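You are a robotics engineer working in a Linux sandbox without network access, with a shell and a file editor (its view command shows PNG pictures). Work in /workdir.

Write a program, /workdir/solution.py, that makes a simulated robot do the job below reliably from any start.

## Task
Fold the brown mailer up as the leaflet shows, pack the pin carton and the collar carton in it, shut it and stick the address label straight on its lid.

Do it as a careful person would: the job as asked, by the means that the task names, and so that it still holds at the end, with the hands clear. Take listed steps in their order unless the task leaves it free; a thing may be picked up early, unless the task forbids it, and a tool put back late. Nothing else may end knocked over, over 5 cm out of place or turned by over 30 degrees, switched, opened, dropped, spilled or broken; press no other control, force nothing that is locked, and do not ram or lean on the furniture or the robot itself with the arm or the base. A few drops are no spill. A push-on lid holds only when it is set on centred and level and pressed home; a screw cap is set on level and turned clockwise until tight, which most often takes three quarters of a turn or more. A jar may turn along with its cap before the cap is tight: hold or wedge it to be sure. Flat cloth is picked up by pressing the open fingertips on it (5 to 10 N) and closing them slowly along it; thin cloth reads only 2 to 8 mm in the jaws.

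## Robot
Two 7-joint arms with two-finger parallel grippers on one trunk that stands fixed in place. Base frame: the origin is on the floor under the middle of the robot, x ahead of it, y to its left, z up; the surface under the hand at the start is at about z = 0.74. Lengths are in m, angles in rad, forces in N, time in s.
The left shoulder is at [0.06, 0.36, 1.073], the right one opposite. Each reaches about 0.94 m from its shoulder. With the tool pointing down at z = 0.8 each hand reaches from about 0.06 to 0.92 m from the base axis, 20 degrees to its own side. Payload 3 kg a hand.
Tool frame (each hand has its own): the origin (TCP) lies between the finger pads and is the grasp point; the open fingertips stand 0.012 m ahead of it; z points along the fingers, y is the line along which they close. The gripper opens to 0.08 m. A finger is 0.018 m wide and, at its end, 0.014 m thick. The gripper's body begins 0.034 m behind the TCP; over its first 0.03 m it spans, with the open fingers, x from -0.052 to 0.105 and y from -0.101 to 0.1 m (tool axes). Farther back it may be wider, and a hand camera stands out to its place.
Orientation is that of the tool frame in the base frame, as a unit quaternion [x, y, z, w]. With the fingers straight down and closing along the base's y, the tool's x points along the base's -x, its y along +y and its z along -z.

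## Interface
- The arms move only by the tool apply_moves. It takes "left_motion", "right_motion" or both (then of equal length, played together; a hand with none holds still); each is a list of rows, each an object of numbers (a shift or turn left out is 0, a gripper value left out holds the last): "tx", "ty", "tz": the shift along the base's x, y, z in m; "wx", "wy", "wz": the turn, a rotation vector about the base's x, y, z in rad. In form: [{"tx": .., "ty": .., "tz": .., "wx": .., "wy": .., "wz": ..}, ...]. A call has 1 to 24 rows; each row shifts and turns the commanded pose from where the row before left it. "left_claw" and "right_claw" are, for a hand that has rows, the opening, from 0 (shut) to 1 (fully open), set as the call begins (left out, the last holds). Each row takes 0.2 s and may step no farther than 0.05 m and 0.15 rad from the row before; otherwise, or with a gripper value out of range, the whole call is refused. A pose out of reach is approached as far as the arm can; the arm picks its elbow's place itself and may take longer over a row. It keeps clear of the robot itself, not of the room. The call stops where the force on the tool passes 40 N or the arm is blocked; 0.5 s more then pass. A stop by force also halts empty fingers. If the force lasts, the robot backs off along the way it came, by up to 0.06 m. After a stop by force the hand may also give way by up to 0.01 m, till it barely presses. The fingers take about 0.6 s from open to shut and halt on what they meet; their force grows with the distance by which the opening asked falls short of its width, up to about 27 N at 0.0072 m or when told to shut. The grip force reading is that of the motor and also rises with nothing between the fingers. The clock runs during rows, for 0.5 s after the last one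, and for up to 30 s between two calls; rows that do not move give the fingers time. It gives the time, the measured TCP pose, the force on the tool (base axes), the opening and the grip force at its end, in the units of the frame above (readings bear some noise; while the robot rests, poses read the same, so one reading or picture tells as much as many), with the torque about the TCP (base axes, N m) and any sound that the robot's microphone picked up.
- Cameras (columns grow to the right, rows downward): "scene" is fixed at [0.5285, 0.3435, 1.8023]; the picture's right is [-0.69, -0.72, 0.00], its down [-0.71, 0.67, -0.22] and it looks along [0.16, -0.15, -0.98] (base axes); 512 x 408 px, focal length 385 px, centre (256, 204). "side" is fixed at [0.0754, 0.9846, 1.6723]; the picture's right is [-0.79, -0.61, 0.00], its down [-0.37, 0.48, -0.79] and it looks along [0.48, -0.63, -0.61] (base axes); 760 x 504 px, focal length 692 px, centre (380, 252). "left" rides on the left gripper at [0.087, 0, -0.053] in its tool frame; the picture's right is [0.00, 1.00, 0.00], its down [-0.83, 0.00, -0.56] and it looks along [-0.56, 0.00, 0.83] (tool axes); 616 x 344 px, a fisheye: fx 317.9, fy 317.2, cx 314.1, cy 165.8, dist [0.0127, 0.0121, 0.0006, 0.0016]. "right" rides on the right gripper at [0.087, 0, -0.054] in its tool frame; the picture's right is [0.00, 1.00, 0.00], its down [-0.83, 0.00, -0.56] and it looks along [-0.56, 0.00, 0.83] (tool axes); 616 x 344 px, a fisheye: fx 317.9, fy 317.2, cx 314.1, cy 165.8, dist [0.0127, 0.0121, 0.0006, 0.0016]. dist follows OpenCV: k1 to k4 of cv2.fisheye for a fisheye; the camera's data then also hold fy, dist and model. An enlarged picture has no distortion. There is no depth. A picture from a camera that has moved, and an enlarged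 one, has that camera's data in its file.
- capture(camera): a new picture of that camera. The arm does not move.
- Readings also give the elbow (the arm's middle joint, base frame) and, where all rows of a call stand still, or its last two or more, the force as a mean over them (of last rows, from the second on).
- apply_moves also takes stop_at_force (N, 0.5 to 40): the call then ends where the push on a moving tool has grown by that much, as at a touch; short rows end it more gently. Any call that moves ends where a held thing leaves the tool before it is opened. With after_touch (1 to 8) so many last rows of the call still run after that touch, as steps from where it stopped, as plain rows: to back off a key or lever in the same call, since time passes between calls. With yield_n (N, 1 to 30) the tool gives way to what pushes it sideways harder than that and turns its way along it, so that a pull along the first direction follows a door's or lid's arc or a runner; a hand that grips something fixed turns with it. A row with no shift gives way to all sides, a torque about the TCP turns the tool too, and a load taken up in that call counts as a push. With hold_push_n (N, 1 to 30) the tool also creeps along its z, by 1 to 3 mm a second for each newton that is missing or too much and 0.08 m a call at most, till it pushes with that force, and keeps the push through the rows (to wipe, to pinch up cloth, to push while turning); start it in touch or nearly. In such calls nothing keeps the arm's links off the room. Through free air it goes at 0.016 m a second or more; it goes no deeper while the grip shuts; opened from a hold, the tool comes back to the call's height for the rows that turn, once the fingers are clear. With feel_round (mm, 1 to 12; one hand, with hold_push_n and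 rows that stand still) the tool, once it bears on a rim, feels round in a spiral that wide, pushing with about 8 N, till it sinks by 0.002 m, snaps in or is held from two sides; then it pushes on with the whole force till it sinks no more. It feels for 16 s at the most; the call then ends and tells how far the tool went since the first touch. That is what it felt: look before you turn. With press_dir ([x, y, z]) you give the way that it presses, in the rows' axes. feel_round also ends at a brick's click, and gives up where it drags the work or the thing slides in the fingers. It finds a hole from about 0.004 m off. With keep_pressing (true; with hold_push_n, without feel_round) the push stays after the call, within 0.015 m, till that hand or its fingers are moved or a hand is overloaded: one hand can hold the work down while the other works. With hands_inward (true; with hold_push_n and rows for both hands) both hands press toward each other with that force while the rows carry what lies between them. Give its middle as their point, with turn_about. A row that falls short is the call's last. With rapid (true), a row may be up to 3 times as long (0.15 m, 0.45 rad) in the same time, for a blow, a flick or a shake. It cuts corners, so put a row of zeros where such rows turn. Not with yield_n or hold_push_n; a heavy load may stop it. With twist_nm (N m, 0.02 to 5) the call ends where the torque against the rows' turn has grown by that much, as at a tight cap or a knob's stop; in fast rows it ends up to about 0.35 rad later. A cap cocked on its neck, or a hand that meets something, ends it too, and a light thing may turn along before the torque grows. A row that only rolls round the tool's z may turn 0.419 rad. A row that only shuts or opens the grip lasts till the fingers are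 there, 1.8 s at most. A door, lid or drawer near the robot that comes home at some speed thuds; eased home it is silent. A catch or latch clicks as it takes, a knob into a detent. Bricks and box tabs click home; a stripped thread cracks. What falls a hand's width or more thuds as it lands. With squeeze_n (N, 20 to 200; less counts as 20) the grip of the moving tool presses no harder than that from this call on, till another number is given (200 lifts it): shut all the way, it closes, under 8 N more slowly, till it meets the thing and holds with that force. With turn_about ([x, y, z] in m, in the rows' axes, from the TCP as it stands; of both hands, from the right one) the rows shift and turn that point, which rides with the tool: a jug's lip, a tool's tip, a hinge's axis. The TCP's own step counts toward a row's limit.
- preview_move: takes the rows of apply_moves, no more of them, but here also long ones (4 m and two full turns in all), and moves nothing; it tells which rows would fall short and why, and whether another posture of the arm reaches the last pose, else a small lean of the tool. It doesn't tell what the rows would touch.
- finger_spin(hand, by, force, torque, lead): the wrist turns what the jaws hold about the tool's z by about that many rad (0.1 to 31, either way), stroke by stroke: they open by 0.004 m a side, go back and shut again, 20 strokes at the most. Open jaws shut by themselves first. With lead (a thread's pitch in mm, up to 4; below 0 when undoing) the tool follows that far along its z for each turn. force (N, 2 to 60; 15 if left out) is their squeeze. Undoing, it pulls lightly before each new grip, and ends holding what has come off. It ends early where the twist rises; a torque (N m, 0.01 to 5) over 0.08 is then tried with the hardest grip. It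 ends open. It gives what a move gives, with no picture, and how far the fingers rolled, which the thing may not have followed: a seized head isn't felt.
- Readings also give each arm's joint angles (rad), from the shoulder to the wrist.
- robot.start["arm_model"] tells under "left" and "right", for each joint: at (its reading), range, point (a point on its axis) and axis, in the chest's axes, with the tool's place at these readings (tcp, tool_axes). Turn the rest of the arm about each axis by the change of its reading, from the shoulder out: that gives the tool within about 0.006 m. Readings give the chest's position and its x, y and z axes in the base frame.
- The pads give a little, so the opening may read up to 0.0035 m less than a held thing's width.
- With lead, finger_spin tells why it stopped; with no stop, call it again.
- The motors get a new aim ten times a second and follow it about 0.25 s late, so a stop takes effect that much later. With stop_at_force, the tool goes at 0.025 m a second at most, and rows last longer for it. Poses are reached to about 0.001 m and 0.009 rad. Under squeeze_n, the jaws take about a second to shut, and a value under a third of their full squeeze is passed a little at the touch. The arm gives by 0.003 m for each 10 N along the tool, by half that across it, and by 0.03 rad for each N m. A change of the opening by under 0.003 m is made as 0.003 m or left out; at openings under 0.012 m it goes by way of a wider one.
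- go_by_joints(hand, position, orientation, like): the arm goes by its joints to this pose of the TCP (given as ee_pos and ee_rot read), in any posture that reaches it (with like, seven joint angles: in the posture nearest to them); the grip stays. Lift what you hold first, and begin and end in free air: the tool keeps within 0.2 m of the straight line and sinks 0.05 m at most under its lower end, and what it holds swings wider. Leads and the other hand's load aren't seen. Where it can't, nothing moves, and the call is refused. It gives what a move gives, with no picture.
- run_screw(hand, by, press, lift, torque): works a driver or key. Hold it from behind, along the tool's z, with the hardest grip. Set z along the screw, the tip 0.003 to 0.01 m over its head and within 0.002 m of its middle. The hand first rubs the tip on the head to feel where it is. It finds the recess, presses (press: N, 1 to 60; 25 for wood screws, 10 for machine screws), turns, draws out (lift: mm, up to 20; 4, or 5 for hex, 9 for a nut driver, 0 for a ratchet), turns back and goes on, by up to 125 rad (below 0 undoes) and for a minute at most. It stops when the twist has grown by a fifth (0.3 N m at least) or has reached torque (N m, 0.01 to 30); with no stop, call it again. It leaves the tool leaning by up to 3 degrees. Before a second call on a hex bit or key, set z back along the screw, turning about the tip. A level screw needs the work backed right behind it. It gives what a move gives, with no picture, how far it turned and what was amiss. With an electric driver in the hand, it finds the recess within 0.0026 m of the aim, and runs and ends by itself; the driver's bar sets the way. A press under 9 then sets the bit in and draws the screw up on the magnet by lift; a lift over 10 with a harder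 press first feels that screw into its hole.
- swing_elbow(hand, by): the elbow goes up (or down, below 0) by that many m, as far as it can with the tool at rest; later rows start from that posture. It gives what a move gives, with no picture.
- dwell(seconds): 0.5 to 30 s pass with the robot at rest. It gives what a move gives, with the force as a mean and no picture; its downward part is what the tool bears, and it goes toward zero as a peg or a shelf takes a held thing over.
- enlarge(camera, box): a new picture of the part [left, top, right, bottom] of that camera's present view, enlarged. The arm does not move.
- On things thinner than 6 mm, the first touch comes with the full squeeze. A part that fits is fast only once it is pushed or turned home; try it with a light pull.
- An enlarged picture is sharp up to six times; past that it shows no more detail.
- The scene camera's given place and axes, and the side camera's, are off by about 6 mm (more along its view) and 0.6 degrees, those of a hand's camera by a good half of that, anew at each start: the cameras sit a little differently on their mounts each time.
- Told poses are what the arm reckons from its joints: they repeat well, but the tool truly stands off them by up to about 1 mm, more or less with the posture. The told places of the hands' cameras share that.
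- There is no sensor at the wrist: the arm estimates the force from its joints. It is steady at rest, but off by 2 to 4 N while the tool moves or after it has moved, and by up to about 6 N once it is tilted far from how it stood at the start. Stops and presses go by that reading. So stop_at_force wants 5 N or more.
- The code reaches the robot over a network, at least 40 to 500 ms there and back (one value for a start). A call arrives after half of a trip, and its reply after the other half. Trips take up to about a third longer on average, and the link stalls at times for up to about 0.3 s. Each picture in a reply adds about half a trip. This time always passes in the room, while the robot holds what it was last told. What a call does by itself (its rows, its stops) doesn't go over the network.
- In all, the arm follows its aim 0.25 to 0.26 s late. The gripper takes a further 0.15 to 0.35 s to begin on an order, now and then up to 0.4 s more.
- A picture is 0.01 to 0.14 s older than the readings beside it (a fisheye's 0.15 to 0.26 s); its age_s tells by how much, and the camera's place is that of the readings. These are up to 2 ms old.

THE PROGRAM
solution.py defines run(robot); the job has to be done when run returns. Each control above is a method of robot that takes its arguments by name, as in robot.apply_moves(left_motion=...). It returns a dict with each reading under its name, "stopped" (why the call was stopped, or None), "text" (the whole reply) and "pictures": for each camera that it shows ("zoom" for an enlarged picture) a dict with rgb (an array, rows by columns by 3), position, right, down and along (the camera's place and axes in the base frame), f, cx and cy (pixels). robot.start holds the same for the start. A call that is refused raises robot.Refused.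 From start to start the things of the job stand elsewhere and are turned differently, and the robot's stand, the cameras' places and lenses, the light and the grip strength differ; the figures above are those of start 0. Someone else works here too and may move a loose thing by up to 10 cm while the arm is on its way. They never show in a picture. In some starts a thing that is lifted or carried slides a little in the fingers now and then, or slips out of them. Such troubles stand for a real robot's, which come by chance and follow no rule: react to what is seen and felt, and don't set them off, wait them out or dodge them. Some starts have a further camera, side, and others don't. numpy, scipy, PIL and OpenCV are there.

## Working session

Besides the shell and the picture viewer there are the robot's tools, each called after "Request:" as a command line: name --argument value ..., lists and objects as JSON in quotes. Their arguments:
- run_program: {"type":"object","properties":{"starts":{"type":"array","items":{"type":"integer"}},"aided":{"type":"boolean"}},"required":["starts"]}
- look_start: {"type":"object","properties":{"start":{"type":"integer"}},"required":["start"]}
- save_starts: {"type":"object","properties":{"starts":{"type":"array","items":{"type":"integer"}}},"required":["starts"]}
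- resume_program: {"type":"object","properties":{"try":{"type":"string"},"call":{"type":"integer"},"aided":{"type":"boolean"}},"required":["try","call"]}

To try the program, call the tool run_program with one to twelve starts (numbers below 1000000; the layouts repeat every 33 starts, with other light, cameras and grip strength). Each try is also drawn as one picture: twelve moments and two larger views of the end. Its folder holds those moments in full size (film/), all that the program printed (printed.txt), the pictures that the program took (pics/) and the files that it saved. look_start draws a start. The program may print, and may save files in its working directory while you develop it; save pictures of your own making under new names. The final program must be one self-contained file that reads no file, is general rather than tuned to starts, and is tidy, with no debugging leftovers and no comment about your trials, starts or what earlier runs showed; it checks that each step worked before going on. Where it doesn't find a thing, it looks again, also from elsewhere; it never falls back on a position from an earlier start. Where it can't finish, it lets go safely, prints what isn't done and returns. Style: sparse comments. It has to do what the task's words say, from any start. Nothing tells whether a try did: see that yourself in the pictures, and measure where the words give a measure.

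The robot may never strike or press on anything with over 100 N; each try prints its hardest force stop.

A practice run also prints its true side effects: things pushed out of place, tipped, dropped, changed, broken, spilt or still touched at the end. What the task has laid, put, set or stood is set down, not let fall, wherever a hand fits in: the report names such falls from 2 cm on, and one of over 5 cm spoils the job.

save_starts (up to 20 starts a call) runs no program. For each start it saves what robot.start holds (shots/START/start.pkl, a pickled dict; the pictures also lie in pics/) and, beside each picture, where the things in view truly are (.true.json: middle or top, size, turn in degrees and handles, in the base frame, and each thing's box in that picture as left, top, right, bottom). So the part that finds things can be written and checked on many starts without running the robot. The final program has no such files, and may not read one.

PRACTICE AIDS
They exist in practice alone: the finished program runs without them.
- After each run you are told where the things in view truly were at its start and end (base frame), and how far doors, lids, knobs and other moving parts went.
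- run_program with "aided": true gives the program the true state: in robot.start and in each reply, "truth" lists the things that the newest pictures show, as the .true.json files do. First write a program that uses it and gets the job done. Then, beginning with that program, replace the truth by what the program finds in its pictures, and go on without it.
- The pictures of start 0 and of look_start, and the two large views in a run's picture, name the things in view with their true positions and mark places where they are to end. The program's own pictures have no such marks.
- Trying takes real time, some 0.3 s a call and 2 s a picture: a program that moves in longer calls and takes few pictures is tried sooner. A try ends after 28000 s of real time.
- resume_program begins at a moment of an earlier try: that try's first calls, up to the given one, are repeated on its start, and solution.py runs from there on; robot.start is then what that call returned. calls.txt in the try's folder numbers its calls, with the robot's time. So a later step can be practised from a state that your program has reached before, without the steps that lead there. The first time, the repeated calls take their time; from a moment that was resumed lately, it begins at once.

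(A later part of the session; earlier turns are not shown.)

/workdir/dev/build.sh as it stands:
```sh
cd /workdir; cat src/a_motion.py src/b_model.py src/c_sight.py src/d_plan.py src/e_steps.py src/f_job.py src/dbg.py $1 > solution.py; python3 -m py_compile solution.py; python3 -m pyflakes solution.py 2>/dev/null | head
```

Request:
run_program --starts '[1,13,20,16,24,3]' --aided true

```text
start 1: the program ran to its end; ended at 1512 s after 814 calls; force stops 0; side effects: none; picture: runs/055_start1/film.png
truly, at the start (base frame, m): brown mailer middle [0.5, -0.035, 0.741], turned 119.0 degrees; pin carton middle [0.412, 0.279, 0.75], turned -164.0 degrees; brown mailer inside top [0.497, -0.037, 0.743], turned 119.0 degrees; collar carton middle [0.696, 0.303, 0.749], turned -18.0 degrees; address label middle [0.436, -0.372, 0.815], turned -86.0 degrees; brown mailer left wall top middle [0.575, -0.171, 0.741], turned to -0.0 degrees (shut 90.0, open 0.0); brown mailer left inner wall middle [0.592, -0.2, 0.741], turned to -0.0 degrees (shut 90.0, open 0.0); brown mailer left outer wall middle [0.558, -0.14, 0.741], turned to -0.0 degrees (shut 90.0, open 0.0); brown mailer left back ear middle [0.481, -0.169, 0.741], turned to 0.0 degrees (shut 90.0, open 0.0); brown mailer left front ear middle [0.624, -0.09, 0.741], turned to -0.0 degrees (shut 90.0, open 0.0); label feeder middle [0.481, -0.369, 0.777], turned -86.0 degrees; brown mailer left lid wing middle [0.405, -0.202, 0.741], turned to 0.0 degrees (shut 90.0, open 0.0); brown mailer back wall middle [0.428, -0.075, 0.741], turned to -0.0 degrees (shut 90.0, open 0.0); brown mailer front wall middle [0.573, 0.005, 0.741], turned to 0.0 degrees (shut 90.0, open 0.0); brown mailer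 right front ear middle [0.52, 0.099, 0.741], turned to -0.0 degrees (shut 90.0, open 0.0); brown mailer lid middle [0.356, -0.115, 0.741], turned to -0.0 degrees (shut 90.0, open 0.0)
truly, at the end (base frame, m): brown mailer middle [0.544, 0.062, 0.741], turned -89.0 degrees; pin carton middle [0.543, 0.089, 0.753], turned 180.0 degrees; brown mailer inside top [0.548, 0.062, 0.743], turned -89.0 degrees; collar carton middle [0.546, 0.035, 0.752], turned 1.0 degrees; address label middle [0.436, -0.372, 0.815], turned -86.0 degrees; label feeder middle [0.481, -0.369, 0.777], turned -86.0 degrees; brown mailer right wall top middle [0.546, -0.023, 0.805], turned to 90.1 degrees (shut 90.0, open 0.0); brown mailer right front ear middle [0.516, -0.023, 0.772], turned to 89.4 degrees (shut 90.0, open 0.0); brown mailer right outer wall middle [0.546, -0.026, 0.773], turned to 89.6 degrees (shut 90.0, open 0.0); brown mailer right inner wall middle [0.546, -0.019, 0.774], turned to 89.3 degrees (shut 90.0, open 0.0); brown mailer right lid wing middle [0.547, -0.014, 0.779], turned to 90.6 degrees (shut 90.0, open 0.0); brown mailer right back ear middle [0.574, -0.022, 0.771], turned to 89.5 degrees (shut 90.0, open 0.0); brown mailer front wall middle [0.492, 0.061, 0.773], turned to 89.2 degrees (shut 90.0, open 0.0); brown mailer tuck flap middle [0.496, 0.062, 0.772], turned to 88.1 degrees (shut 90.0, open 0.0); brown mailer lid middle [0.545, 0.062, 0.802], turned to 91.5 degrees (shut 90.0, open 0.0)
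truly, parts that move: brown mailer left wall top turns from 90 (shut) to 0 (open) degrees: -0 at the start, -0.2 to 98.4 on the way, 92.3 at the end; brown mailer left inner wall turns from 90 (shut) to 0 (open) degrees: -0 at the start, -0 to 109.2 on the way, 87 at the end; brown mailer left outer wall turns from 90 (shut) to 0 (open) degrees: -0 at the start, -1.6 to 90.4 on the way, 89.6 at the end; brown mailer left back ear turns from 90 (shut) to 0 (open) degrees: 0 at the start, -24.9 to 150.4 on the way, 89.5 at the end; brown mailer left front ear turns from 90 (shut) to 0 (open) degrees: -0 at the start, -45.6 to 149.7 on the way, 89.4 at the end; brown mailer left lid wing turns from 90 (shut) to 0 (open) degrees: 0 at the start, 0 to 159.8 on the way, 93.3 at the end; brown mailer back wall turns from 90 (shut) to 0 (open) degrees: -0 at the start, -0.1 to 147.1 on the way, 91.2 at the end; brown mailer front wall turns from 90 (shut) to 0 (open) degrees: 0 at the start, 0 to 151.5 on the way, 89.2 at the end

start 13: the program ran to its end; ended at 1288 s after 620 calls; force stops 0; side effects: none; picture: runs/055_start13/film.png
truly, at the start (base frame, m): brown mailer middle [0.531, -0.104, 0.741], turned -22.0 degrees; pin carton middle [0.482, 0.311, 0.75], turned -90.0 degrees; brown mailer inside top [0.532, -0.1, 0.743], turned -22.0 degrees; collar carton middle [0.575, 0.305, 0.749], turned 40.0 degrees; address label middle [0.481, -0.363, 0.815], turned -50.0 degrees; label feeder middle [0.515, -0.334, 0.777], turned -50.0 degrees; brown mailer right front ear middle [0.601, -0.22, 0.741], turned to -0.0 degrees (shut 90.0, open 0.0); brown mailer front wall middle [0.5, -0.181, 0.741], turned to 0.0 degrees (shut 90.0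, open 0.0); brown mailer right outer wall middle [0.643, -0.149, 0.741], turned to -0.0 degrees (shut 90.0, open 0.0); brown mailer right wall top middle [0.675, -0.161, 0.741], turned to -0.0 degrees (shut 90.0, open 0.0); brown mailer right inner wall middle [0.706, -0.174, 0.741], turned to -0.0 degrees (shut 90.0, open 0.0); brown mailer left front ear middle [0.401, -0.14, 0.741], turned to -0.0 degrees (shut 90.0, open 0.0); brown mailer tuck flap middle [0.621, 0.121, 0.741], turned to -0.0 degrees (shut 90.0, open 0.0); brown mailer right back ear middle [0.661, -0.068, 0.741], turned to 0.0 degrees (shut 90.0, open 0.0); brown mailer back wall middle [0.562, -0.027, 0.741], turned to -0.0 degrees (shut 90.0, open 0.0); brown mailer left outer wall middle [0.42, -0.06, 0.741], turned to -0.0 degrees (shut 90.0, open 0.0)
truly, at the end (base frame, m): brown mailer middle [0.535, 0.089, 0.741], turned -86.0 degrees; pin carton middle [0.532, 0.116, 0.753], turned 3.0 degrees; brown mailer inside top [0.539, 0.089, 0.743], turned -86.0 degrees; collar carton middle [0.537, 0.062, 0.752], turned -176.0 degrees; address label middle [0.537, 0.072, 0.804], turned -85.0 degrees; label feeder middle [0.515, -0.334, 0.777], turned -50.0 degrees
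truly, parts that move: brown mailer right front ear turns from 90 (shut) to 0 (open) degrees: -0 at the start, -45.4 to 151.7 on the way, 89.4 at the end; brown mailer front wall turns from 90 (shut) to 0 (open) degrees: 0 at the start, 0 to 151.5 on the way, 89.2 at the end; brown mailer right outer wall turns from 90 (shut) to 0 (open) degrees: -0 at the start, -0.1 to 90.4 on the way, 89.6 at the end; brown mailer right wall top turns from 90 (shut) to 0 (open) degrees: -0 at the start, -0.6 to 95.9 on the way, 90.8 at the end; brown mailer right inner wall turns from 90 (shut) to 0 (open) degrees: -0 at the start, -0 to 109.3 on the way, 88.6 at the end; brown mailer left front ear turns from 90 (shut) to 0 (open) degrees: -0 at the start, -45.4 to 151 on the way, 89.4 at the end; brown mailer tuck flap turns from 90 (shut) to 0 (open) degrees: -0 at the start, -0.1 to 115.6 on the way, 88.1 at the end; brown mailer right back ear turns from 90 (shut) to 0 (open) degrees: 0 at the start, -26 to 147.8 on the way, 89.5 at the end

start 20: the program ran to its end; ended at 1365 s after 641 calls; force stops 0; side effects: none; picture: runs/055_start20/film.png
truly, at the start (base frame, m): brown mailer middle [0.579, 0.04, 0.741], turned -162.0 degrees; pin carton middle [0.508, 0.348, 0.75], turned -19.0 degrees; brown mailer inside top [0.581, 0.036, 0.743], turned -162.0 degrees; collar carton middle [0.666, 0.304, 0.749], turned 103.0 degrees; address label middle [0.598, -0.353, 0.815], turned -55.0 degrees; brown mailer right lid wing middle [0.536, -0.148, 0.741], turned to 0.0 degrees (shut 90.0, open 0.0); brown mailer right back ear middle [0.503, -0.071, 0.741], turned to 0.0 degrees (shut 90.0, open 0.0); brown mailer lid middle [0.631, -0.116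, 0.741], turned to -0.0 degrees (shut 90.0, open 0.0); brown mailer back wall middle [0.605, -0.039, 0.741], turned to -0.0 degrees (shut 90.0, open 0.0); brown mailer tuck flap middle [0.655, -0.19, 0.741], turned to -0.0 degrees (shut 90.0, open 0.0); brown mailer right outer wall middle [0.465, 0.002, 0.741], turned to -0.0 degrees (shut 90.0, open 0.0); brown mailer right wall top middle [0.432, -0.009, 0.741], turned to -0.0 degrees (shut 90.0, open 0.0); brown mailer right inner wall middle [0.4, -0.019, 0.741], turned to -0.0 degrees (shut 90.0, open 0.0); label feeder middle [0.634, -0.327, 0.777], turned -55.0 degrees; brown mailer left lid wing middle [0.726, -0.085, 0.741], turned to 0.0 degrees (shut 90.0, open 0.0); brown mailer front wall middle [0.553, 0.118, 0.741], turned to 0.0 degrees (shut 90.0, open 0.0)
truly, at the end (base frame, m): brown mailer middle [0.53, 0.044, 0.741], turned -86.0 degrees; pin carton middle [0.53, 0.072, 0.753], turned 3.0 degrees; brown mailer inside top [0.534, 0.045, 0.743], turned -86.0 degrees; collar carton middle [0.538, 0.017, 0.752], turned -176.0 degrees; address label middle [0.532, 0.027, 0.804], turned -86.0 degrees; label feeder middle [0.634, -0.327, 0.777], turned -55.0 degrees
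truly, parts that move: brown mailer right lid wing turns from 90 (shut) to 0 (open) degrees: 0 at the start, 0 to 157.6 on the way, 91.3 at the end; brown mailer right back ear turns from 90 (shut) to 0 (open) degrees: 0 at the start, -25.3 to 149.4 on the way, 89.5 at the end; brown mailer lid turns from 90 (shut) to 0 (open) degrees: -0 at the start, -3.6 to 91.5 on the way, 91.5 at the end; brown mailer back wall turns from 90 (shut) to 0 (open) degrees: -0 at the start, -0.1 to 147.2 on the way, 91.2 at the end; brown mailer tuck flap turns from 90 (shut) to 0 (open) degrees: -0 at the start, -0 to 114.9 on the way, 88.1 at the end; brown mailer right outer wall turns from 90 (shut) to 0 (open) degrees: -0 at the start, -0.1 to 90.4 on the way, 89.6 at the end; brown mailer right wall top turns from 90 (shut) to 0 (open) degrees: -0 at the start, -0.1 to 97.3 on the way, 90.5 at the end; brown mailer right inner wall turns from 90 (shut) to 0 (open) degrees: -0 at the start, -0 to 109.7 on the way, 88.8 at the end

start 16: the program ran to its end; ended at 1319 s after 594 calls; force stops 2, the hardest at 40 N; side effects: none; picture: runs/055_start16/film.png
truly, at the start (base frame, m): brown mailer middle [0.489, 0.067, 0.741], turned -105.0 degrees; pin carton middle [0.475, 0.474, 0.75], turned -140.0 degrees; brown mailer inside top [0.493, 0.066, 0.743], turned -105.0 degrees; collar carton middle [0.687, 0.289, 0.749], turned -47.0 degrees; address label middle [0.484, -0.216, 0.815], turned -73.0 degrees; label feeder middle [0.527, -0.203, 0.777], turned -73.0 degrees; brown mailer right back ear middle [0.539, -0.058, 0.741], turned to 0.0 degrees (shut 90.0, open 0.0); brown mailer right lid wing middle [0.621, -0.073, 0.741], turned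 to 0.0 degrees (shut 90.0, open 0.0); brown mailer right wall top middle [0.448, -0.082, 0.741], turned to -0.0 degrees (shut 90.0, open 0.0); brown mailer right outer wall middle [0.457, -0.049, 0.741], turned to -0.0 degrees (shut 90.0, open 0.0); brown mailer right inner wall middle [0.439, -0.115, 0.741], turned to -0.0 degrees (shut 90.0, open 0.0); brown mailer back wall middle [0.569, 0.045, 0.741], turned to -0.0 degrees (shut 90.0, open 0.0); brown mailer lid middle [0.647, 0.024, 0.741], turned to -0.0 degrees (shut 90.0, open 0.0); brown mailer left inner wall middle [0.539, 0.249, 0.741], turned to -0.0 degrees (shut 90.0, open 0.0); brown mailer tuck flap middle [0.722, 0.003, 0.741], turned to -0.0 degrees (shut 90.0, open 0.0); brown mailer left wall top middle [0.53, 0.217, 0.741], turned to -0.0 degrees (shut 90.0, open 0.0)
truly, at the end (base frame, m): brown mailer middle [0.524, 0.208, 0.741], turned -86.0 degrees; pin carton middle [0.522, 0.235, 0.753], turned 3.0 degrees; brown mailer inside top [0.528, 0.208, 0.743], turned -86.0 degrees; collar carton middle [0.525, 0.181, 0.752], turned 3.0 degrees; address label middle [0.484, -0.216, 0.815], turned -73.0 degrees; label feeder middle [0.527, -0.203, 0.777], turned -73.0 degrees; brown mailer left lid wing middle [0.571, 0.311, 0.854], turned to -0.0 degrees (shut 90.0, open 0.0); brown mailer right lid wing middle [0.559, 0.135, 0.855], turned to 93.4 degrees (shut 90.0, open 0.0); brown mailer right wall top middle [0.532, 0.073, 0.786], turned to 57.1 degrees (shut 90.0, open 0.0); brown mailer right inner wall middle [0.53, 0.102, 0.799], turned to 64.3 degrees (shut 90.0, open 0.0); brown mailer left wall top middle [0.519, 0.293, 0.804], turned to 93.7 degrees (shut 90.0, open 0.0);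 brown mailer tuck flap middle [0.571, 0.211, 0.931], turned to 16.3 degrees (shut 90.0, open 0.0); brown mailer right front ear middle [0.5, 0.119, 0.772], turned to 84.1 degrees (shut 90.0, open 0.0); brown mailer right outer wall middle [0.531, 0.096, 0.762], turned to 40.7 degrees (shut 90.0, open 0.0); brown mailer left front ear middle [0.489, 0.291, 0.772], turned to 89.4 degrees (shut 90.0, open 0.0); brown mailer left outer wall middle [0.518, 0.297, 0.773], turned to 89.6 degrees (shut 90.0, open 0.0)
truly, parts that move: brown mailer right back ear turns from 90 (shut) to 0 (open) degrees: 0 at the start, -26 to 149.4 on the way, 85.9 at the end; brown mailer right lid wing turns from 90 (shut) to 0 (open) degrees: 0 at the start, 0 to 158.9 on the way, 93.4 at the end; brown mailer right wall top turns from 90 (shut) to 0 (open) degrees: -0 at the start, -0.7 to 97.6 on the way, 57.1 at the end; brown mailer right outer wall turns from 90 (shut) to 0 (open) degrees: -0 at the start, -0.1 to 90.4 on the way, 40.7 at the end; brown mailer right inner wall turns from 90 (shut) to 0 (open) degrees: -0 at the start, -0 to 108 on the way, 64.3 at the end; brown mailer back wall turns from 90 (shut) to 0 (open) degrees: -0 at the start, -0 to 147.5 on the way, 89.1 at the end; brown mailer lid turns from 90 (shut) to 0 (open) degrees: -0 at the start, -2.8 to 10.2 on the way, -0.5 at the end; brown mailer left inner wall turns from 90 (shut) to 0 (open) degrees: -0 at the start, -0 to 110.5 on the way, 85.6 at the end

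start 24: the program ran to its end; ended at 1338 s after 627 calls; force stops 0; side effects: none; picture: runs/055_start24/film.png
truly, at the start (base frame, m): brown mailer middle [0.647, 0.074, 0.741], turned 109.0 degrees; pin carton middle [0.621, 0.402, 0.75], turned 172.0 degrees; brown mailer inside top [0.643, 0.073, 0.743], turned 109.0 degrees; collar carton middle [0.479, 0.26, 0.749], turned -150.0 degrees; address label middle [0.601, -0.253, 0.815], turned -61.0 degrees; label feeder middle [0.64, -0.231, 0.777], turned -61.0 degrees; brown mailer left lid wing middle [0.524, -0.074, 0.741], turned to 0.0 degrees (shut 90.0, open 0.0); brown mailer left back ear middle [0.605, -0.054, 0.741], turned to 0.0 degrees (shut 90.0, open 0.0); brown mailer right inner wall middle [0.586, 0.253, 0.741], turned to -0.0 degrees (shut 90.0, open 0.0); brown mailer left wall top middle [0.697, -0.072, 0.741], turned to -0.0 degrees (shut 90.0, open 0.0); brown mailer left outer wall middle [0.686, -0.039, 0.741], turned to -0.0 degrees (shut 90.0, open 0.0); brown mailer right wall top middle [0.597, 0.221, 0.741], turned to -0.0 degrees (shut 90.0, open 0.0); brown mailer left inner wall middle [0.708, -0.104, 0.741], turned to -0.0 degrees (shut 90.0, open 0.0); brown mailer lid middle [0.491, 0.021, 0.741], turned to -0.0 degrees (shut 90.0, open 0.0); brown mailer back wall middle [0.568, 0.047, 0.741], turned to -0.0 degrees (shut 90.0, open 0.0); brown mailer right outer wall middle [0.608, 0.188, 0.741], turned to -0.0 degrees (shut 90.0, open 0.0)
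truly, at the end (base frame, m): brown mailer middle [0.538, 0.162, 0.741], turned -86.0 degrees; pin carton middle [0.536, 0.192, 0.753], turned -177.0 degrees; brown mailer inside top [0.542, 0.162, 0.743], turned -86.0 degrees; collar carton middle [0.541, 0.137, 0.752], turned -176.0 degrees; address label middle [0.54, 0.147, 0.804], turned -85.0 degrees
truly, parts that move: brown mailer left lid wing turns from 90 (shut) to 0 (open) degrees: 0 at the start, -0.6 to 160.5 on the way, 93.3 at the end; brown mailer left back ear turns from 90 (shut) to 0 (open) degrees: 0 at the start, -21.3 to 150.9 on the way, 89.5 at the end; brown mailer right inner wall turns from 90 (shut) to 0 (open) degrees: -0 at the start, -0 to 109.8 on the way, 89.3 at the end; brown mailer left wall top turns from 90 (shut) to 0 (open) degrees: -0 at the start, -0.1 to 98.1 on the way, 90.7 at the end; brown mailer left outer wall turns from 90 (shut) to 0 (open) degrees: -0 at the start, -2.2 to 90.4 on the way, 89.6 at the end; brown mailer right wall top turns from 90 (shut) to 0 (open) degrees: -0 at the start, -0.7 to 92.3 on the way, 90 at the end; brown mailer left inner wall turns from 90 (shut) to 0 (open) degrees: -0 at the start, -0 to 108.9 on the way, 88.7 at the end; brown mailer lid turns from 90 (shut) to 0 (open) degrees: -0 at the start, -3.8 to 91.5 on the way, 91.5 at the end

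start 3: the program ran to its end; ended at 488 s after 259 calls; force stops 0; side effects: none; picture: runs/055_start3/film.png
truly, at the start (base frame, m): brown mailer middle [0.609, 0.137, 0.741], turned -115.0 degrees; pin carton middle [0.682, 0.469, 0.75], turned -78.0 degrees; brown mailer inside top [0.613, 0.135, 0.743], turned -115.0 degrees; collar carton middle [0.784, 0.421, 0.749], turned 118.0 degrees; address label middle [0.71, -0.268, 0.815], turned -66.0 degrees; brown mailer right inner wall middle [0.529, -0.034, 0.741], turned to -0.0 degrees (shut 90.0, open 0.0); brown mailer right wall top middle [0.543, -0.004, 0.741], turned to -0.0 degrees (shut 90.0, open 0.0); brown mailer right outer wall middle [0.558, 0.028, 0.741], turned to -0.0 degrees (shut 90.0, open 0.0); brown mailer right front ear middle [0.49, 0.074, 0.741], turned to -0.0 degrees (shut 90.0, open 0.0); brown mailer left front ear middle [0.581, 0.269, 0.741], turned to -0.0 degrees (shut 90.0, open 0.0); brown mailer right back ear middle [0.637, 0.005, 0.741], turned to 0.0 degrees (shut 90.0, open 0.0); brown mailer front wall middle [0.534, 0.172, 0.741], turned to 0.0 degrees (shut 90.0, open 0.0); brown mailer left outer wall middle [0.66, 0.245, 0.741], turned to -0.0 degrees (shut 90.0, open 0.0); brown mailer left wall top middle [0.674, 0.277, 0.741], turned to -0.0 degrees (shut 90.0, open 0.0); brown mailer left inner wall middle [0.689, 0.308, 0.741], turned to -0.0 degrees (shut 90.0, open 0.0); brown mailer right lid wing middle [0.716, -0.023, 0.741], turned to 0.0 degrees (shut 90.0, open 0.0)
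truly, at the end (base frame, m): brown mailer middle [0.65, 0.086, 0.742], turned -23.0 degrees; pin carton middle [0.575, 0.596, 0.75], turned 0.0 degrees; brown mailer inside top [0.652, 0.089, 0.743], turned -23.0 degrees; collar carton middle [0.71, 0.595, 0.749], turned -180.0 degrees; address label middle [0.71, -0.268, 0.815], turned -66.0 degrees; brown mailer left back ear middle [0.583, 0.203, 0.742], turned to 0.0 degrees (shut 90.0, open 0.0); brown mailer right front ear middle [0.718, -0.031, 0.742], turned to 0.0 degrees (shut 90.0, open 0.0); brown mailer right wall top middle [0.793, 0.026, 0.742], turned to -0.0 degrees (shut 90.0, open 0.0); brown mailer left wall top middle [0.508, 0.146, 0.742], turned to 0.1 degrees (shut 90.0, open 0.0); brown mailer left outer wall middle [0.54, 0.132, 0.742], turned to 0.0 degrees (shut 90.0, open 0.0); brown mailer right inner wall middle [0.824, 0.013, 0.742], turned to 0.1 degrees (shut 90.0, open 0.0); brown mailer right outer wall middle [0.761, 0.039, 0.742], turned to 0.0 degrees (shut 90.0, open 0.0); brown mailer left inner wall middle [0.476, 0.159, 0.742], turned to 0.0 degrees (shut 90.0, open 0.0); brown mailer left lid wing middle [0.622, 0.276, 0.742], turned to 0.1 degrees (shut 90.0, open 0.0); brown mailer back wall middle [0.683, 0.162, 0.742], turned to -0.0 degrees (shut 90.0, open 0.0); brown mailer front wall middle [0.618, 0.01, 0.742], turned to 0.0 degrees (shut 90.0, open 0.0)
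truly, parts that move: brown mailer right inner wall turns from 90 (shut) to 0 (open) degrees: -0 at the start, -0 to 0.1 on the way, 0.1 at the end; brown mailer right wall top turns from 90 (shut) to 0 (open) degrees: -0 at the start, -0 to -0 on the way, -0 at the end; brown mailer right outer wall turns from 90 (shut) to 0 (open) degrees: -0 at the start, -0 to -0 on the way, 0 at the end; brown mailer right front ear turns from 90 (shut) to 0 (open) degrees: -0 at the start, -0 to -0 on the way, 0 at the end; brown mailer left front ear turns from 90 (shut) to 0 (open) degrees: -0 at the start, -0 to 0.1 on the way, 0.1 at the end; brown mailer right back ear turns from 90 (shut) to 0 (open) degrees: 0 at the start, 0 to 0.2 on the way, 0 at the end; brown mailer front wall turns from 90 (shut) to 0 (open) degrees: 0 at the start, 0 to 0.1 on the way, 0 at the end; brown mailer left outer wall turns from 90 (shut) to 0 (open) degrees: -0 at the start, -0 to 0.1 on the way, 0 at the end
```

```bash
cd /workdir; for s in 1 3 16; do echo "== $s"; grep -v 'heard\|look t\|edge \|\] \(raise\|turn\|roll\|fold\|shut\) [a-z ]*$\|inside\|bw=\|^\.$\|^ *$' runs/055_start$s/printed.txt | cut -c1-220 | tail -32; done;  for s in 13 20 24; do echo "== $s"; grep -v 'heard\|look t\|edge \|\] \(raise\|turn\|roll\|fold\|shut\) [a-z ]*$\|inside\|survey\|bw=\|^\.$\|^ *$' runs/055_start$s/printed.txt | cut -c1-170 | tail -18; done
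```

```text
== 1
[774]   REFUSED go_by_joints left [0.35, -0.38, 0.95] it found no way there; nothing moved
[774] take the label: the left arm can't reach its work
[782] label [ 436.8 -371.9  -86.2] err [ 0.8  0.1 -0.2] grip ['left', 0, 0]
[785]   REFUSED go_by_joints left [0.35, -0.38, 0.95] it found no way there; nothing moved
[789]   REFUSED go_by_joints left [0.35, -0.38, 0.95] it found no way there; nothing moved
[790]   REFUSED go_by_joints left [0.35, -0.38, 0.95] it found no way there; nothing moved
[791]   REFUSED go_by_joints left [0.36, -0.21, 0.97] it found no way there; nothing moved
[792]   REFUSED go_by_joints left [0.35, -0.3, 0.96] it found no way there; nothing moved
[793]   REFUSED go_by_joints left [0.35, -0.38, 0.95] it found no way there; nothing moved
[794]   REFUSED go_by_joints left [0.35, -0.38, 0.95] it found no way there; nothing moved
[795]   REFUSED go_by_joints left [0.36, -0.21, 0.97] it found no way there; nothing moved
[796]   REFUSED go_by_joints left [0.35, -0.3, 0.96] it found no way there; nothing moved
[797]   REFUSED go_by_joints left [0.35, -0.38, 0.95] it found no way there; nothing moved
[798]   REFUSED go_by_joints left [0.35, -0.38, 0.95] it found no way there; nothing moved
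[799]   REFUSED go_by_joints left [0.36, -0.21, 0.97] it found no way there; nothing moved
[800]   REFUSED go_by_joints left [0.35, -0.3, 0.96] it found no way there; nothing moved
[801]   REFUSED go_by_joints left [0.35, -0.38, 0.95] it found no way there; nothing moved
[802]   REFUSED go_by_joints left [0.35, -0.38, 0.95] it found no way there; nothing moved
[803]   REFUSED go_by_joints left [0.36, -0.21, 0.97] it found no way there; nothing moved
[804]   REFUSED go_by_joints left [0.35, -0.3, 0.96] it found no way there; nothing moved
[805]   REFUSED go_by_joints left [0.35, -0.38, 0.95] it found no way there; nothing moved
[806]   REFUSED go_by_joints left [0.35, -0.38, 0.95] it found no way there; nothing moved
[808]   REFUSED go_by_joints left [0.35, -0.3, 0.96] it found no way there; nothing moved
[809]   REFUSED go_by_joints left [0.35, -0.38, 0.95] it found no way there; nothing moved
[809] take the label: the left arm can't reach its work
[811]   > ['withdraw'] left hand out of reach, approached as far as the arm can: row 6 (row 6: the arm would meet the other arm; short by 0.007 m and 0.0 rad)
Stopped: couldn't take the label. Not done: stick the label on.
[813]   > ['withdraw'] left hand out of reach, approached as far as the arm can: row 1 (row 1: the arm would meet the other arm; short by 0.012 m and 0.0 rad)
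[814] end address label [ 432. -116.   75.] yaw 3.0 tilt 0
[814] end pin carton [-27.  -1.  13.] yaw -91.0 tilt 0
[814] end collar carton [27.  2. 12.] yaw 90.0 tilt 0
[814] end t=1512
== 3
Stopped: couldn't slide the blank into reach. Not done: fold the mailer up, pack the cartons, shut the mailer, stick the label on.
[259] end address label [ 194. -302.   75.] yaw -43.0 tilt 0
[259] end pin carton [-268.  440.   10.] yaw 23.0 tilt 0
[259] end collar carton [-144.  492.    9.] yaw -157.0 tilt 0
[259] 
[259] end t=487
== 16
[33] set the pin carton aside: the fingers missed the pin carton
[358]   STOPPED ['seat_tab'] stopped in row 4 (right hand): the force on the tool passed its limit at 40 N (the readings are from after the
[364]   STOPPED ['seat_tab'] stopped in row 4 (right hand): the force on the tool passed its limit at 40 N (the readings are from after the
[405] roll a side wall in: the fingers met the wall's top
[471] in hand [-0.8 -0.4  1.1] 125
[501] in hand [ 0.5 -1.3  0.2] 85
[521]    unmoved [3778. 1334.]
[548] fold a wing in: the fingers met the wall's top
[560] fold a wing in: the fingers met the wall's top
[572] fold a wing in: the fingers met the wall's top
[584] fold a wing in: the fingers met the wall's top
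Stopped: couldn't fold a wing in. Not done: shut the mailer, stick the label on.
[594] end address label [420. -69.  75.] yaw 13.0 tilt 0
[594] end pin carton [-27.  -0.  13.] yaw 89.0 tilt 0
[594] end collar carton [27. -1. 12.] yaw 89.0 tilt 0
[594] end t=1313
== 13
[33] set the pin carton aside: the fingers missed the pin carton
[411] in hand [-1.8  0.9  0.3] 120
[441] in hand [-0.  -1.  -0.5] 80
[558] label [ 482.8 -362.3  -50. ] err [ 1.8  0.7 -0. ] grip ['right', 15, 1]
[562] label again [-1.1 -0.5 -0.2]
[568]   REFUSED go_by_joints right [0.48, 0.06, 0.99] it found no way there; nothing moved
[576] glance [ 1.7  0.5 -0.4] 0.0
[579] label in hand [ 0.3 -0.6  0.2 35.3] 340
[617] label on lid [16.7  0.5  1.5]
[620] end address label [17.  1. 64.] yaw 1.0 tilt 3
[620] end pin carton [-27.  -1.  13.] yaw 89.0 tilt 0
[620] end collar carton [27.  0. 12.] yaw -90.0 tilt 0
[620] end t=1288
== 20
[431] in hand [ 0.7 -1.9  3.9] 75
[461] in hand [ 4.1 -4.6  7.4] 85
[578] label [ 598.5 -353.7  -54.5] err [ 0.5 -0.7  0.5] grip ['right', 0, 1]
[582] label again [ 0.4  2.2 -0.2]
[588]   REFUSED go_by_joints right [0.48, 0.02, 0.99] it found no way there; nothing moved
[597] glance [ 1.   1.7 -0. ] 0.0
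[600] label in hand [ 1.5 -1.4  0.5 35.2] 400
[638] label on lid [17.6  0.3  0.8]
[641] end address label [17.  1. 64.] yaw 0.0 tilt 3
[641] end pin carton [-28.   2.  13.] yaw 89.0 tilt 0
[641] end collar carton [27.  6. 12.] yaw -90.0 tilt 0
[641] end t=1365
== 24
[48]   STOPPED ['fetch_carton'] stopped in row 5 (left hand): the held thing left the tool; the commanded pose is now the measured one
[48] set the collar carton aside: the left hand was stopped
[303]    unmoved [  0. 236.]
[322]   STOPPED ['seat_tab'] stopped in row 2 (right hand): the held thing left the tool; the commanded pose is now the measured one
[324]   STOPPED ['seat_tab'] stopped in row 4 (right hand): the held thing left the tool; the commanded pose is now the measured one
[424] in hand [-4.   4.6  0.2] 110
[454] in hand [-2.2  2.3 -1. ] 70
[571] label [ 602.8 -252.1  -60.5] err [1.8 0.9 0.5] grip ['right', -42, 0]
[575] label again [1.1 1.3 0.2]
[583] glance [ 1.7  0.1 -0.2] 0.0
[586] label in hand [ 1.1 -2.1  4.3 31.8] 415
[596]   > ['ready'] right hand out of reach, approached as far as the arm can: row 5 (row 5: the arm would meet the other arm; short by 0.012 m and 0.0 rad)
[624] label on lid [15.8  1.2  1. ]
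[627] end address label [15.  1. 64.] yaw 1.0 tilt 3
[627] end pin carton [-30.   0.  13.] yaw -91.0 tilt 0
[627] end collar carton [25.  1. 12.] yaw -90.0 tilt 0
[627] end t=1338
```

View /workdir/runs/055_start13/film.png

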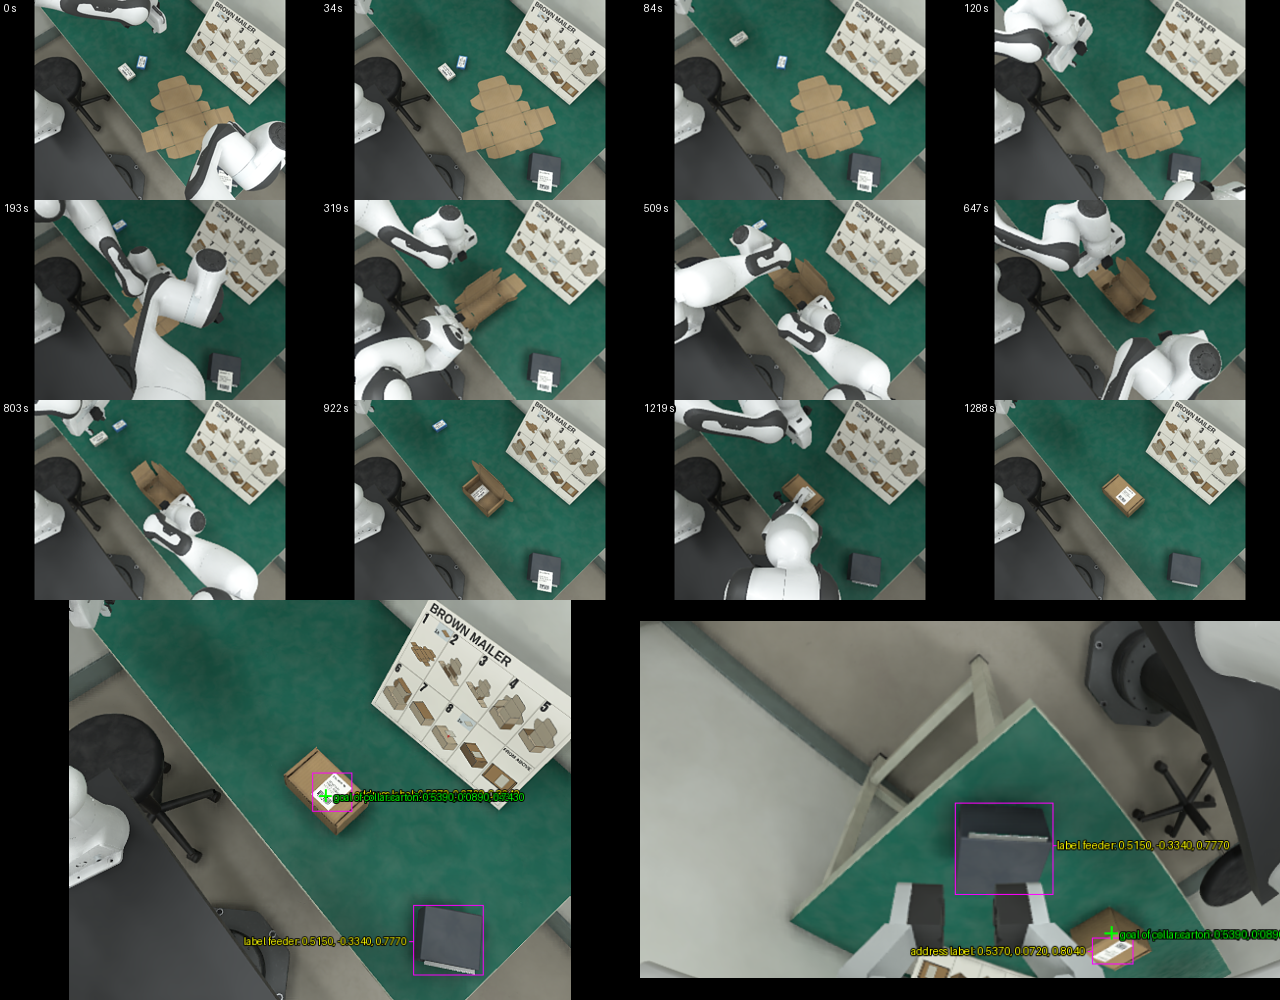

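```bash
cd /workdir; grep -v '^\.$\|^ *$' runs/055_start3/printed.txt | cut -c1-250 | head -60; ls runs/055_start13/film runs/055_start13 | head -40
```

```text
[25] survey t=37 blank [ 609.  137. -115.] err [0.3 0.2 0.2] cartons [([-1.3, -0.4,  0.4]), ([-1.8,  0.7,  0.6])] edge 500.0 places [([678.,  90.]), ([555.,  70.])] room 27 19
[61]   look t=106 at [ 609.  137. -115.] err [0.5 0.3 0.2] misfit [40] 
[87]   look t=162 at [629. 109. -70.] err [0.5 0.4 0.5] misfit [38] 
[112]   look t=215 at [645.  89. -31.] err [0.9 0.2 0.4] misfit [48] 
[137]   look t=262 at [649.  87. -24.] err [1.3 0.2 0.6] misfit [49] 
[162]   look t=310 at [650.  87. -22.] err [1.2 0.7 0.5] misfit [49] 
[187]   look t=357 at [651.  86. -22.] err [1.1 0.3 0.5] misfit [47] 
[212]   look t=401 at [651.  87. -22.] err [1.1 0.5 0.5] misfit [53] 
[237]   look t=446 at [651.  86. -22.] err [1.3 0.2 0.5] misfit [56] 
Stopped: couldn't slide the blank into reach. Not done: fold the mailer up, pack the cartons, shut the mailer, stick the label on.
[259] end address label [ 194. -302.   75.] yaw -43.0 tilt 0
[259] end pin carton [-268.  440.   10.] yaw 23.0 tilt 0
[259] end collar carton [-144.  492.    9.] yaw -157.0 tilt 0
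[259] 
[259] end t=487
runs/055_start13:
calls.txt
film
film.png
looks.pkl
pics
printed.txt
room.png
solution.py
survey.pkl

runs/055_start13/film:
00_0s.png
01_34s.png
02_84s.png
03_120s.png
04_193s.png
05_319s.png
06_509s.png
07_647s.png
08_803s.png
09_922s.png
10_1219s.png
11_1288s.png
```

```bash
cd /workdir; grep -v '^\.$\|^ *$' runs/055_start16/printed.txt | cut -c1-260 | sed -n '14,62p'; sed -n '345,375p' runs/055_start16/calls.txt | cut -c1-200
```

```text
[254]   look t=557 at [527. 211. -89.] err [-1.2  0.7 -0.4] misfit [0, 579, 170, 762] bw=76 fw=88 lbe=-10 lfe=-20 rbe=86 rfe=88 tf=17
[286] turn the ears in
[294]   look t=659 at [526. 210. -89.] err [-0.4  0.5 -0.3] misfit [0, 555, 253, 766] bw=76 fw=88 lbe=86 lfe=89 rbe=86 rfe=87 tf=17
[307]   edge 0.5 [  1 -12   0] [ 0  2 22] | [ -2 -12   7] [-1  4 20]
[314] raise a side wall
[322]   look t=732 at [524. 212. -89.] err [-0.6  0.5  0. ] misfit [0, 7667, 5383, 1535, 8654] bw=76 fw=88 lbe=86 lfe=89 rbe=86 rfe=88 riw=13 row=48 tf=17
[358]   STOPPED ['seat_tab'] stopped in row 4 (right hand): the force on the tool passed its limit at 40 N (the readings are from after the
[364]   STOPPED ['seat_tab'] stopped in row 4 (right hand): the force on the tool passed its limit at 40 N (the readings are from after the
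[366] roll a side wall in
[374]   look t=844 at [522. 213. -89.] err [-0.6  0.5  0.4] misfit [0, 1249, 3220] bw=85 fw=88 lbe=86 lfe=88 rbe=90 rfe=90 riw=108 row=90 rwt=70 tf=17
[387]   edge 0.7 [ 1 11 -2] [-4 -2 20] | [ 1 10  4] [-4 -3 19]
[394] raise a side wall
[402]   look t=912 at [523. 208. -87.] err [-1.   0.4 -0. ] misfit [803, 6964, 4450, 1582, 7331] bw=85 fw=88 lbe=86 lfe=88 liw=12 low=47 rbe=86 rfe=88 riw=62 row=52 rwt=53 tf=17
[405] roll a side wall in: the fingers met the wall's top
[407] roll a side wall in
[414]   look t=942 at [524. 208. -86.] err [-1.4  0.6 -0.1] misfit [5195, 3980, 1209] bw=84 fw=88 lbe=86 lfe=88 liw=12 low=45 rbe=82 rfe=87 riw=64 row=45 rwt=51 tf=17
[440]   > ['seat_tab'] heard: click
[442] roll a side wall in
[450]   look t=1023 at [522. 208. -86.] err [-1.5  1.4 -0.4] misfit [1583, 1856, 5857] bw=88 fw=88 lbe=89 lfe=89 liw=86 low=90 lwt=94 rbe=83 rfe=87 riw=54 row=43 rwt=44 tf=16
[456]   look t=1033 at [522. 209. -86.] err [-1.7  1.6 -0.4] misfit [1607] bw=88 fw=88 lbe=89 lfe=89 liw=86 low=90 lwt=94 rbe=83 rfe=87 riw=54 row=43 rwt=44 tf=16
[459] inside 0.00
[471] in hand [-0.8 -0.4  1.1] 125
[480] inside 1.00
[486]   look t=1089 at [522. 209. -86.] err [-1.8  1.8 -0.4] misfit [1815] bw=88 fw=88 lbe=89 lfe=89 liw=86 low=90 lwt=94 rbe=83 rfe=87 riw=54 row=43 rwt=44 tf=16
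[489] inside 0.00
[501] in hand [ 0.5 -1.3  0.2] 85
[510] inside 1.00
[516]   look t=1147 at [522. 209. -86.] err [-2.   1.7 -0.4] misfit [1712] bw=88 fw=88 lbe=89 lfe=89 liw=86 low=90 lwt=94 rbe=83 rfe=87 riw=62 row=40 rwt=53 tf=16
[521]    unmoved [3778. 1334.]
[537] fold a wing in
[545]   look t=1211 at [523. 209. -86.] err [-1.4  1.  -0.3] misfit [1584, 3191] bw=89 fw=89 lbe=89 lfe=89 liw=86 low=90 lwt=94 rbe=86 rfe=87 riw=64 rlw=96 row=41 rwt=54 tf=16
[548] fold a wing in: the fingers met the wall's top
[550] fold a wing in
[557]   look t=1236 at [523. 209. -86.] err [-1.3  1.  -0.3] misfit [2757, 1656] bw=89 fw=89 lbe=89 lfe=89 liw=86 low=90 lwt=94 rbe=86 rfe=86 riw=61 rlw=93 row=40 rwt=60 tf=16
[560] fold a wing in: the fingers met the wall's top
[562] fold a wing in
[569]   look t=1261 at [523. 209. -86.] err [-1.3  0.8 -0.3] misfit [2780, 1680] bw=89 fw=89 lbe=89 lfe=89 liw=86 low=90 lwt=94 rbe=86 rfe=85 riw=63 rlw=93 row=40 rwt=58 tf=16
[572] fold a wing in: the fingers met the wall's top
[574] fold a wing in
[581]   look t=1287 at [523. 209. -86.] err [-1.3  1.  -0.3] misfit [2780, 1665] bw=89 fw=89 lbe=89 lfe=89 liw=86 low=90 lwt=94 rbe=86 rfe=84 riw=64 rlw=93 row=40 rwt=57 tf=16
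[584] fold a wing in: the fingers met the wall's top
[586] fold a wing in
[593]   look t=1313 at [523. 209. -86.] err [-1.4  0.9 -0.3] misfit [2730, 1638] bw=89 fw=89 lbe=89 lfe=89 liw=86 low=90 lwt=94 rbe=86 rfe=84 riw=64 rlw=93 row=41 rwt=57 tf=16
Stopped: couldn't fold a wing in. Not done: shut the mailer, stick the label on.
[594] end address label [420. -69.  75.] yaw 13.0 tilt 0
[594] end pin carton [-27.  -0.  13.] yaw 89.0 tilt 0
[594] end collar carton [27. -1. 12.] yaw 89.0 tilt 0
[594] bw=89 fw=89 lbe=89 lfe=89 liw=86 low=90 lwt=94 rbe=86 rfe=84 riw=64 rlw=93 row=41 rwt=57 tf=16
[594] end t=1313
345 794.0 s apply_moves
346 796.4 s apply_moves
347 797.9 s apply_moves
348 800.2 s apply_moves
349 802.4 s apply_moves
350 804.1 s apply_moves
351 805.6 s apply_moves
352 807.1 s apply_moves
353 809.6 s apply_moves
354 811.9 s apply_moves
355 814.1 s apply_moves
356 815.8 s apply_moves
357 817.3 s apply_moves
358 818.8 s apply_moves
359 820.6 s apply_moves
360 823.1 s apply_moves
361 825.7 s apply_moves
362 827.4 s apply_moves
363 828.9 s apply_moves
364 830.3 s apply_moves
365 831.8 s apply_moves
366 833.3 s apply_moves
367 835.0 s apply_moves
368 838.1 s go_by_joints
369 839.8 s apply_moves
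370 842.8 s go_by_joints
371 844.0 s dwell
372 844.2 s enlarge
373 844.5 s capture
374 844.9 s capture
375 852.1 s go_by_joints
```

```bash
cd /workdir; for d in runs/054_start* runs/055_start* runs/050_start*; do echo "$d $(grep -m1 -B8 -A1 '\] roll a side wall in$' $d/printed.txt | grep -v 'edge\|raise' | sed 's/look t=.*misfit//; s/(the readings.*//' | cut -c1-130 | tr '\n' '|' | sed 's/.*row=4[0-9] tf=1[0-9]|//')"; done; grep -n "square_back" -r dev/*.py | head
```

```text
runs/054_start1 [363]   > ['seat_tab'] heard: click|[365] roll a side wall in|[373]    [0, 1576, 4009] bw=88 fw=88 lbe=86 lfe=87 rbe=89 rfe=89 riw=88 row=90 rwt=91 tf=16|
runs/054_start13 [308]   > ['seat_tab'] heard: click|[310] roll a side wall in|[318]    [0, 1335, 3559] bw=88 fw=89 lbe=86 lfe=87 rbe=89 rfe=89 riw=88 row=90 rwt=91 tf=16|
runs/054_start17 [310]   > ['seat_tab'] heard: click|[312] roll a side wall in|[320]    [0, 1298, 19102] bw=88 fw=88 lbe=85 lfe=85 rbe=89 rfe=89 riw=89 row=90 rwt=91 tf=16|
runs/054_start20 [351]   > ['seat_tab'] heard: click|[353] roll a side wall in|[361]    [0, 1666, 4028] bw=88 fw=88 lbe=86 lfe=86 rbe=89 rfe=89 riw=86 row=90 rwt=93 tf=16|
runs/054_start22 [353]   > ['seat_tab'] heard: click|[355] roll a side wall in|[363]    [0, 1451, 13473] bw=88 fw=88 lbe=86 lfe=88 rbe=89 rfe=89 riw=88 row=90 rwt=91 tf=17|
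runs/054_start8 [312]   > ['seat_tab'] heard: click|[314] roll a side wall in|[322]    [0, 1429, 3839] bw=88 fw=88 lbe=87 lfe=86 rbe=89 rfe=89 riw=88 row=90 rwt=91 tf=17|
runs/055_start1 [401]   > ['seat_tab'] heard: click|[403] roll a side wall in|[411]    [0, 1591, 3961] bw=88 fw=88 lbe=86 lfe=86 rbe=89 rfe=89 riw=89 row=90 rwt=91 tf=16|
runs/055_start13 [321]   > ['seat_tab'] heard: click|[323] roll a side wall in|[331]    [0, 1444, 3681] bw=88 fw=88 lbe=86 lfe=87 rbe=89 rfe=89 riw=88 row=90 rwt=92 tf=16|
runs/055_start16 [358]   STOPPED ['seat_tab'] stopped in row 4 (right hand): the force on the tool passed its limit at 40 N |[364]   STOPPED ['seat_tab'] stopped in row 4 (right hand): the force on the tool passed its limit at 40 N |[366] roll a side wall in|[374]    [0, 1249, 3220] bw=85 fw=88 lbe=86 lfe=88 rbe=90 rfe=90 riw=108 row=90 rwt=70 tf=17|
runs/055_start20 [341]   > ['seat_tab'] heard: click|[343] roll a side wall in|[351]    [0, 1611, 3960] bw=88 fw=88 lbe=87 lfe=86 rbe=89 rfe=89 riw=87 row=90 rwt=92 tf=16|
runs/055_start24 [303]    unmoved [  0. 236.]|[322]   STOPPED ['seat_tab'] stopped in row 2 (right hand): the held thing left the tool; the commanded pose is now the measured o|[324]   STOPPED ['seat_tab'] stopped in row 4 (right hand): the held thing left the tool; the commanded pose is now the measured o|[328]   > ['seat_tab'] heard: click|[330] roll a side wall in|[338]    [0, 1394, 4425] bw=88 fw=90 lbe=86 lfe=85 rbe=89 rfe=89 riw=88 row=90 rwt=92 tf=15|
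runs/055_start3 
runs/050_start1 
runs/050_start17 
runs/050_start22 
runs/050_start30 [338]   > ['seat_tab'] heard: click|[340] roll a side wall in|[348]    [0, 5771, 8399] bw=88 fw=88 lbe=85 lfe=87 rbe=89 rfe=89 riw=88 row=90 rwt=91 tf=17|
runs/050_start8 
runs/050_start9 [351]   > ['seat_tab'] heard: click|[353] roll a side wall in|[361]    [0, 1394, 3831] bw=88 fw=88 lbe=87 lfe=87 rbe=89 rfe=89 riw=87 row=90 rwt=93 tf=18|
```

```bash
cd /workdir; ls runs/055_start16/pics | sed -n '1,200p' | tr '\n' ' ' | cut -c1-1500; ls runs/055_start16/film; cat dev/mkres.py
```

```text
000_left.json 000_left.png 000_right.json 000_right.png 000_scene.json 000_scene.png 000_side.json 000_side.png 001_scene.json 001_scene.png 006_scene.json 006_scene.png 007_scene.json 007_scene.png 012_zoom.json 012_zoom.png 013_left.json 013_left.png 014_right.json 014_right.png 019_zoom.json 019_zoom.png 020_left.json 020_left.png 021_right.json 021_right.png 027_left.json 027_left.png 028_right.json 028_right.png 030_scene.json 030_scene.png 031_scene.json 031_scene.png 032_scene.json 032_scene.png 033_scene.json 033_scene.png 037_left.json 037_left.png 044_scene.json 044_scene.png 049_scene.json 049_scene.png 053_left.json 053_left.png 067_scene.json 067_scene.png 068_scene.json 068_scene.png 071_left.json 071_left.png 086_scene.json 086_scene.png 090_zoom.json 090_zoom.png 091_left.json 091_left.png 093_right.json 093_right.png 099_zoom.json 099_zoom.png 108_zoom.json 108_zoom.png 117_scene.json 117_scene.png 123_scene.json 123_scene.png 127_zoom.json 127_zoom.png 128_left.json 128_left.png 129_right.json 129_right.png 135_zoom.json 135_zoom.png 143_zoom.json 143_zoom.png 150_scene.json 150_scene.png 157_zoom.json 157_zoom.png 158_left.json 158_left.png 159_right.json 159_right.png 162_zoom.json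 162_zoom.png 163_right.json 163_right.png 167_zoom.json 167_zoom.png 168_right.json 168_right.png 192_zoom.json 192_zoom.png 193_left.json 193_left.png 194_right.json 194_right.png 198_zoom.json 198_zoom.png 199_left.json 199_left.png 202_zoom.json 202_zoom.png 203_left.json 203
00_0s.png
01_39s.png
02_82s.png
03_151s.png
04_224s.png
05_375s.png
06_481s.png
07_671s.png
08_830s.png
09_1103s.png
10_1226s.png
11_1319s.png
# usage: mkres.py try call 'code'  -> dev/x.py that restores the job state as of the last look before that call
import sys,pickle,numpy as np,base64,zlib
t,call,code=sys.argv[1],int(sys.argv[2]),sys.argv[3]
S=pickle.load(open(f'/workdir/runs/{t}/survey.pkl','rb')); L=[l for l in pickle.load(open(f'/workdir/runs/{t}/looks.pkl','rb')) if l['n']<=call+1]
S['table']['room']=S['table']['room'].astype(np.int16)
if L: S['look']={k:L[-1][k] for k in ('states','near','result') if k in L[-1]}
blob=base64.b64encode(zlib.compress(pickle.dumps(S))).decode()
open('/workdir/dev/x.py','w').write(f'''
def run(robot):
    import base64, zlib
    S = pickle.loads(zlib.decompress(base64.b64decode("{blob}")))
    job = Job(dbg_wrap(robot)); A = job.arms
    job.eyes.mounts[:] = S['mounts']; job.table = Table.__new__(Table); job.table.__dict__ = S['table']
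    job.places = [frame_at(p) for p in S['places']]; job.cartons = {{n: frame_at(p) for n, p in S['cartons'].items()}}; job.box = frame_at(S['box'])
    if 'look' in S:
        r = S['look'].get('result') or (S['look']['near'], S['look']['states'][0], S['look']['states'][0])
        job.box, job.folds = Mailer(*r[0], r[1] if isinstance(r[1], dict) else {{}}), r[2]
        if not isinstance(r[1], dict): job.box.pieces = r[1]
    job.misfit = 0; dbg_survey(job)
    try:
'''+''.join('        '+l+'\n' for l in code.split('\n'))+'''    except (Failed, Mishap) as e: print('FAILED', e)
    dbg_end(job)
''')
```

```bash
cd /workdir; python3 dev/mkres.py 055_start16 322 '
old = A.move
def traced(paths, *a, **k):
    r = old(paths, *a, **k)
    for cam in ("scene", "left", "right"): A.robot.capture(camera=cam)
    h = next(iter(paths)); rep(A, job.box, h[0] + str(job.box.local(A.at(h)).round()))
    return r
A.move = traced
oseat = seat_tab
def seat(arms, box, s):
    zoom(A, "side", box.point([60, 0, 50]), 110, "s0"); snap(A, "right", "r0")
    oseat(arms, box, s)
    zoom(A, "side", box.point([60, 0, 50]), 110, "s1"); snap(A, "right", "r1")
globals()["seat_tab"] = seat
roll_side(A, job.box, 1, True, job.unmoved)
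' && bash dev/build.sh dev/x.py
```

```text
(no output)
```

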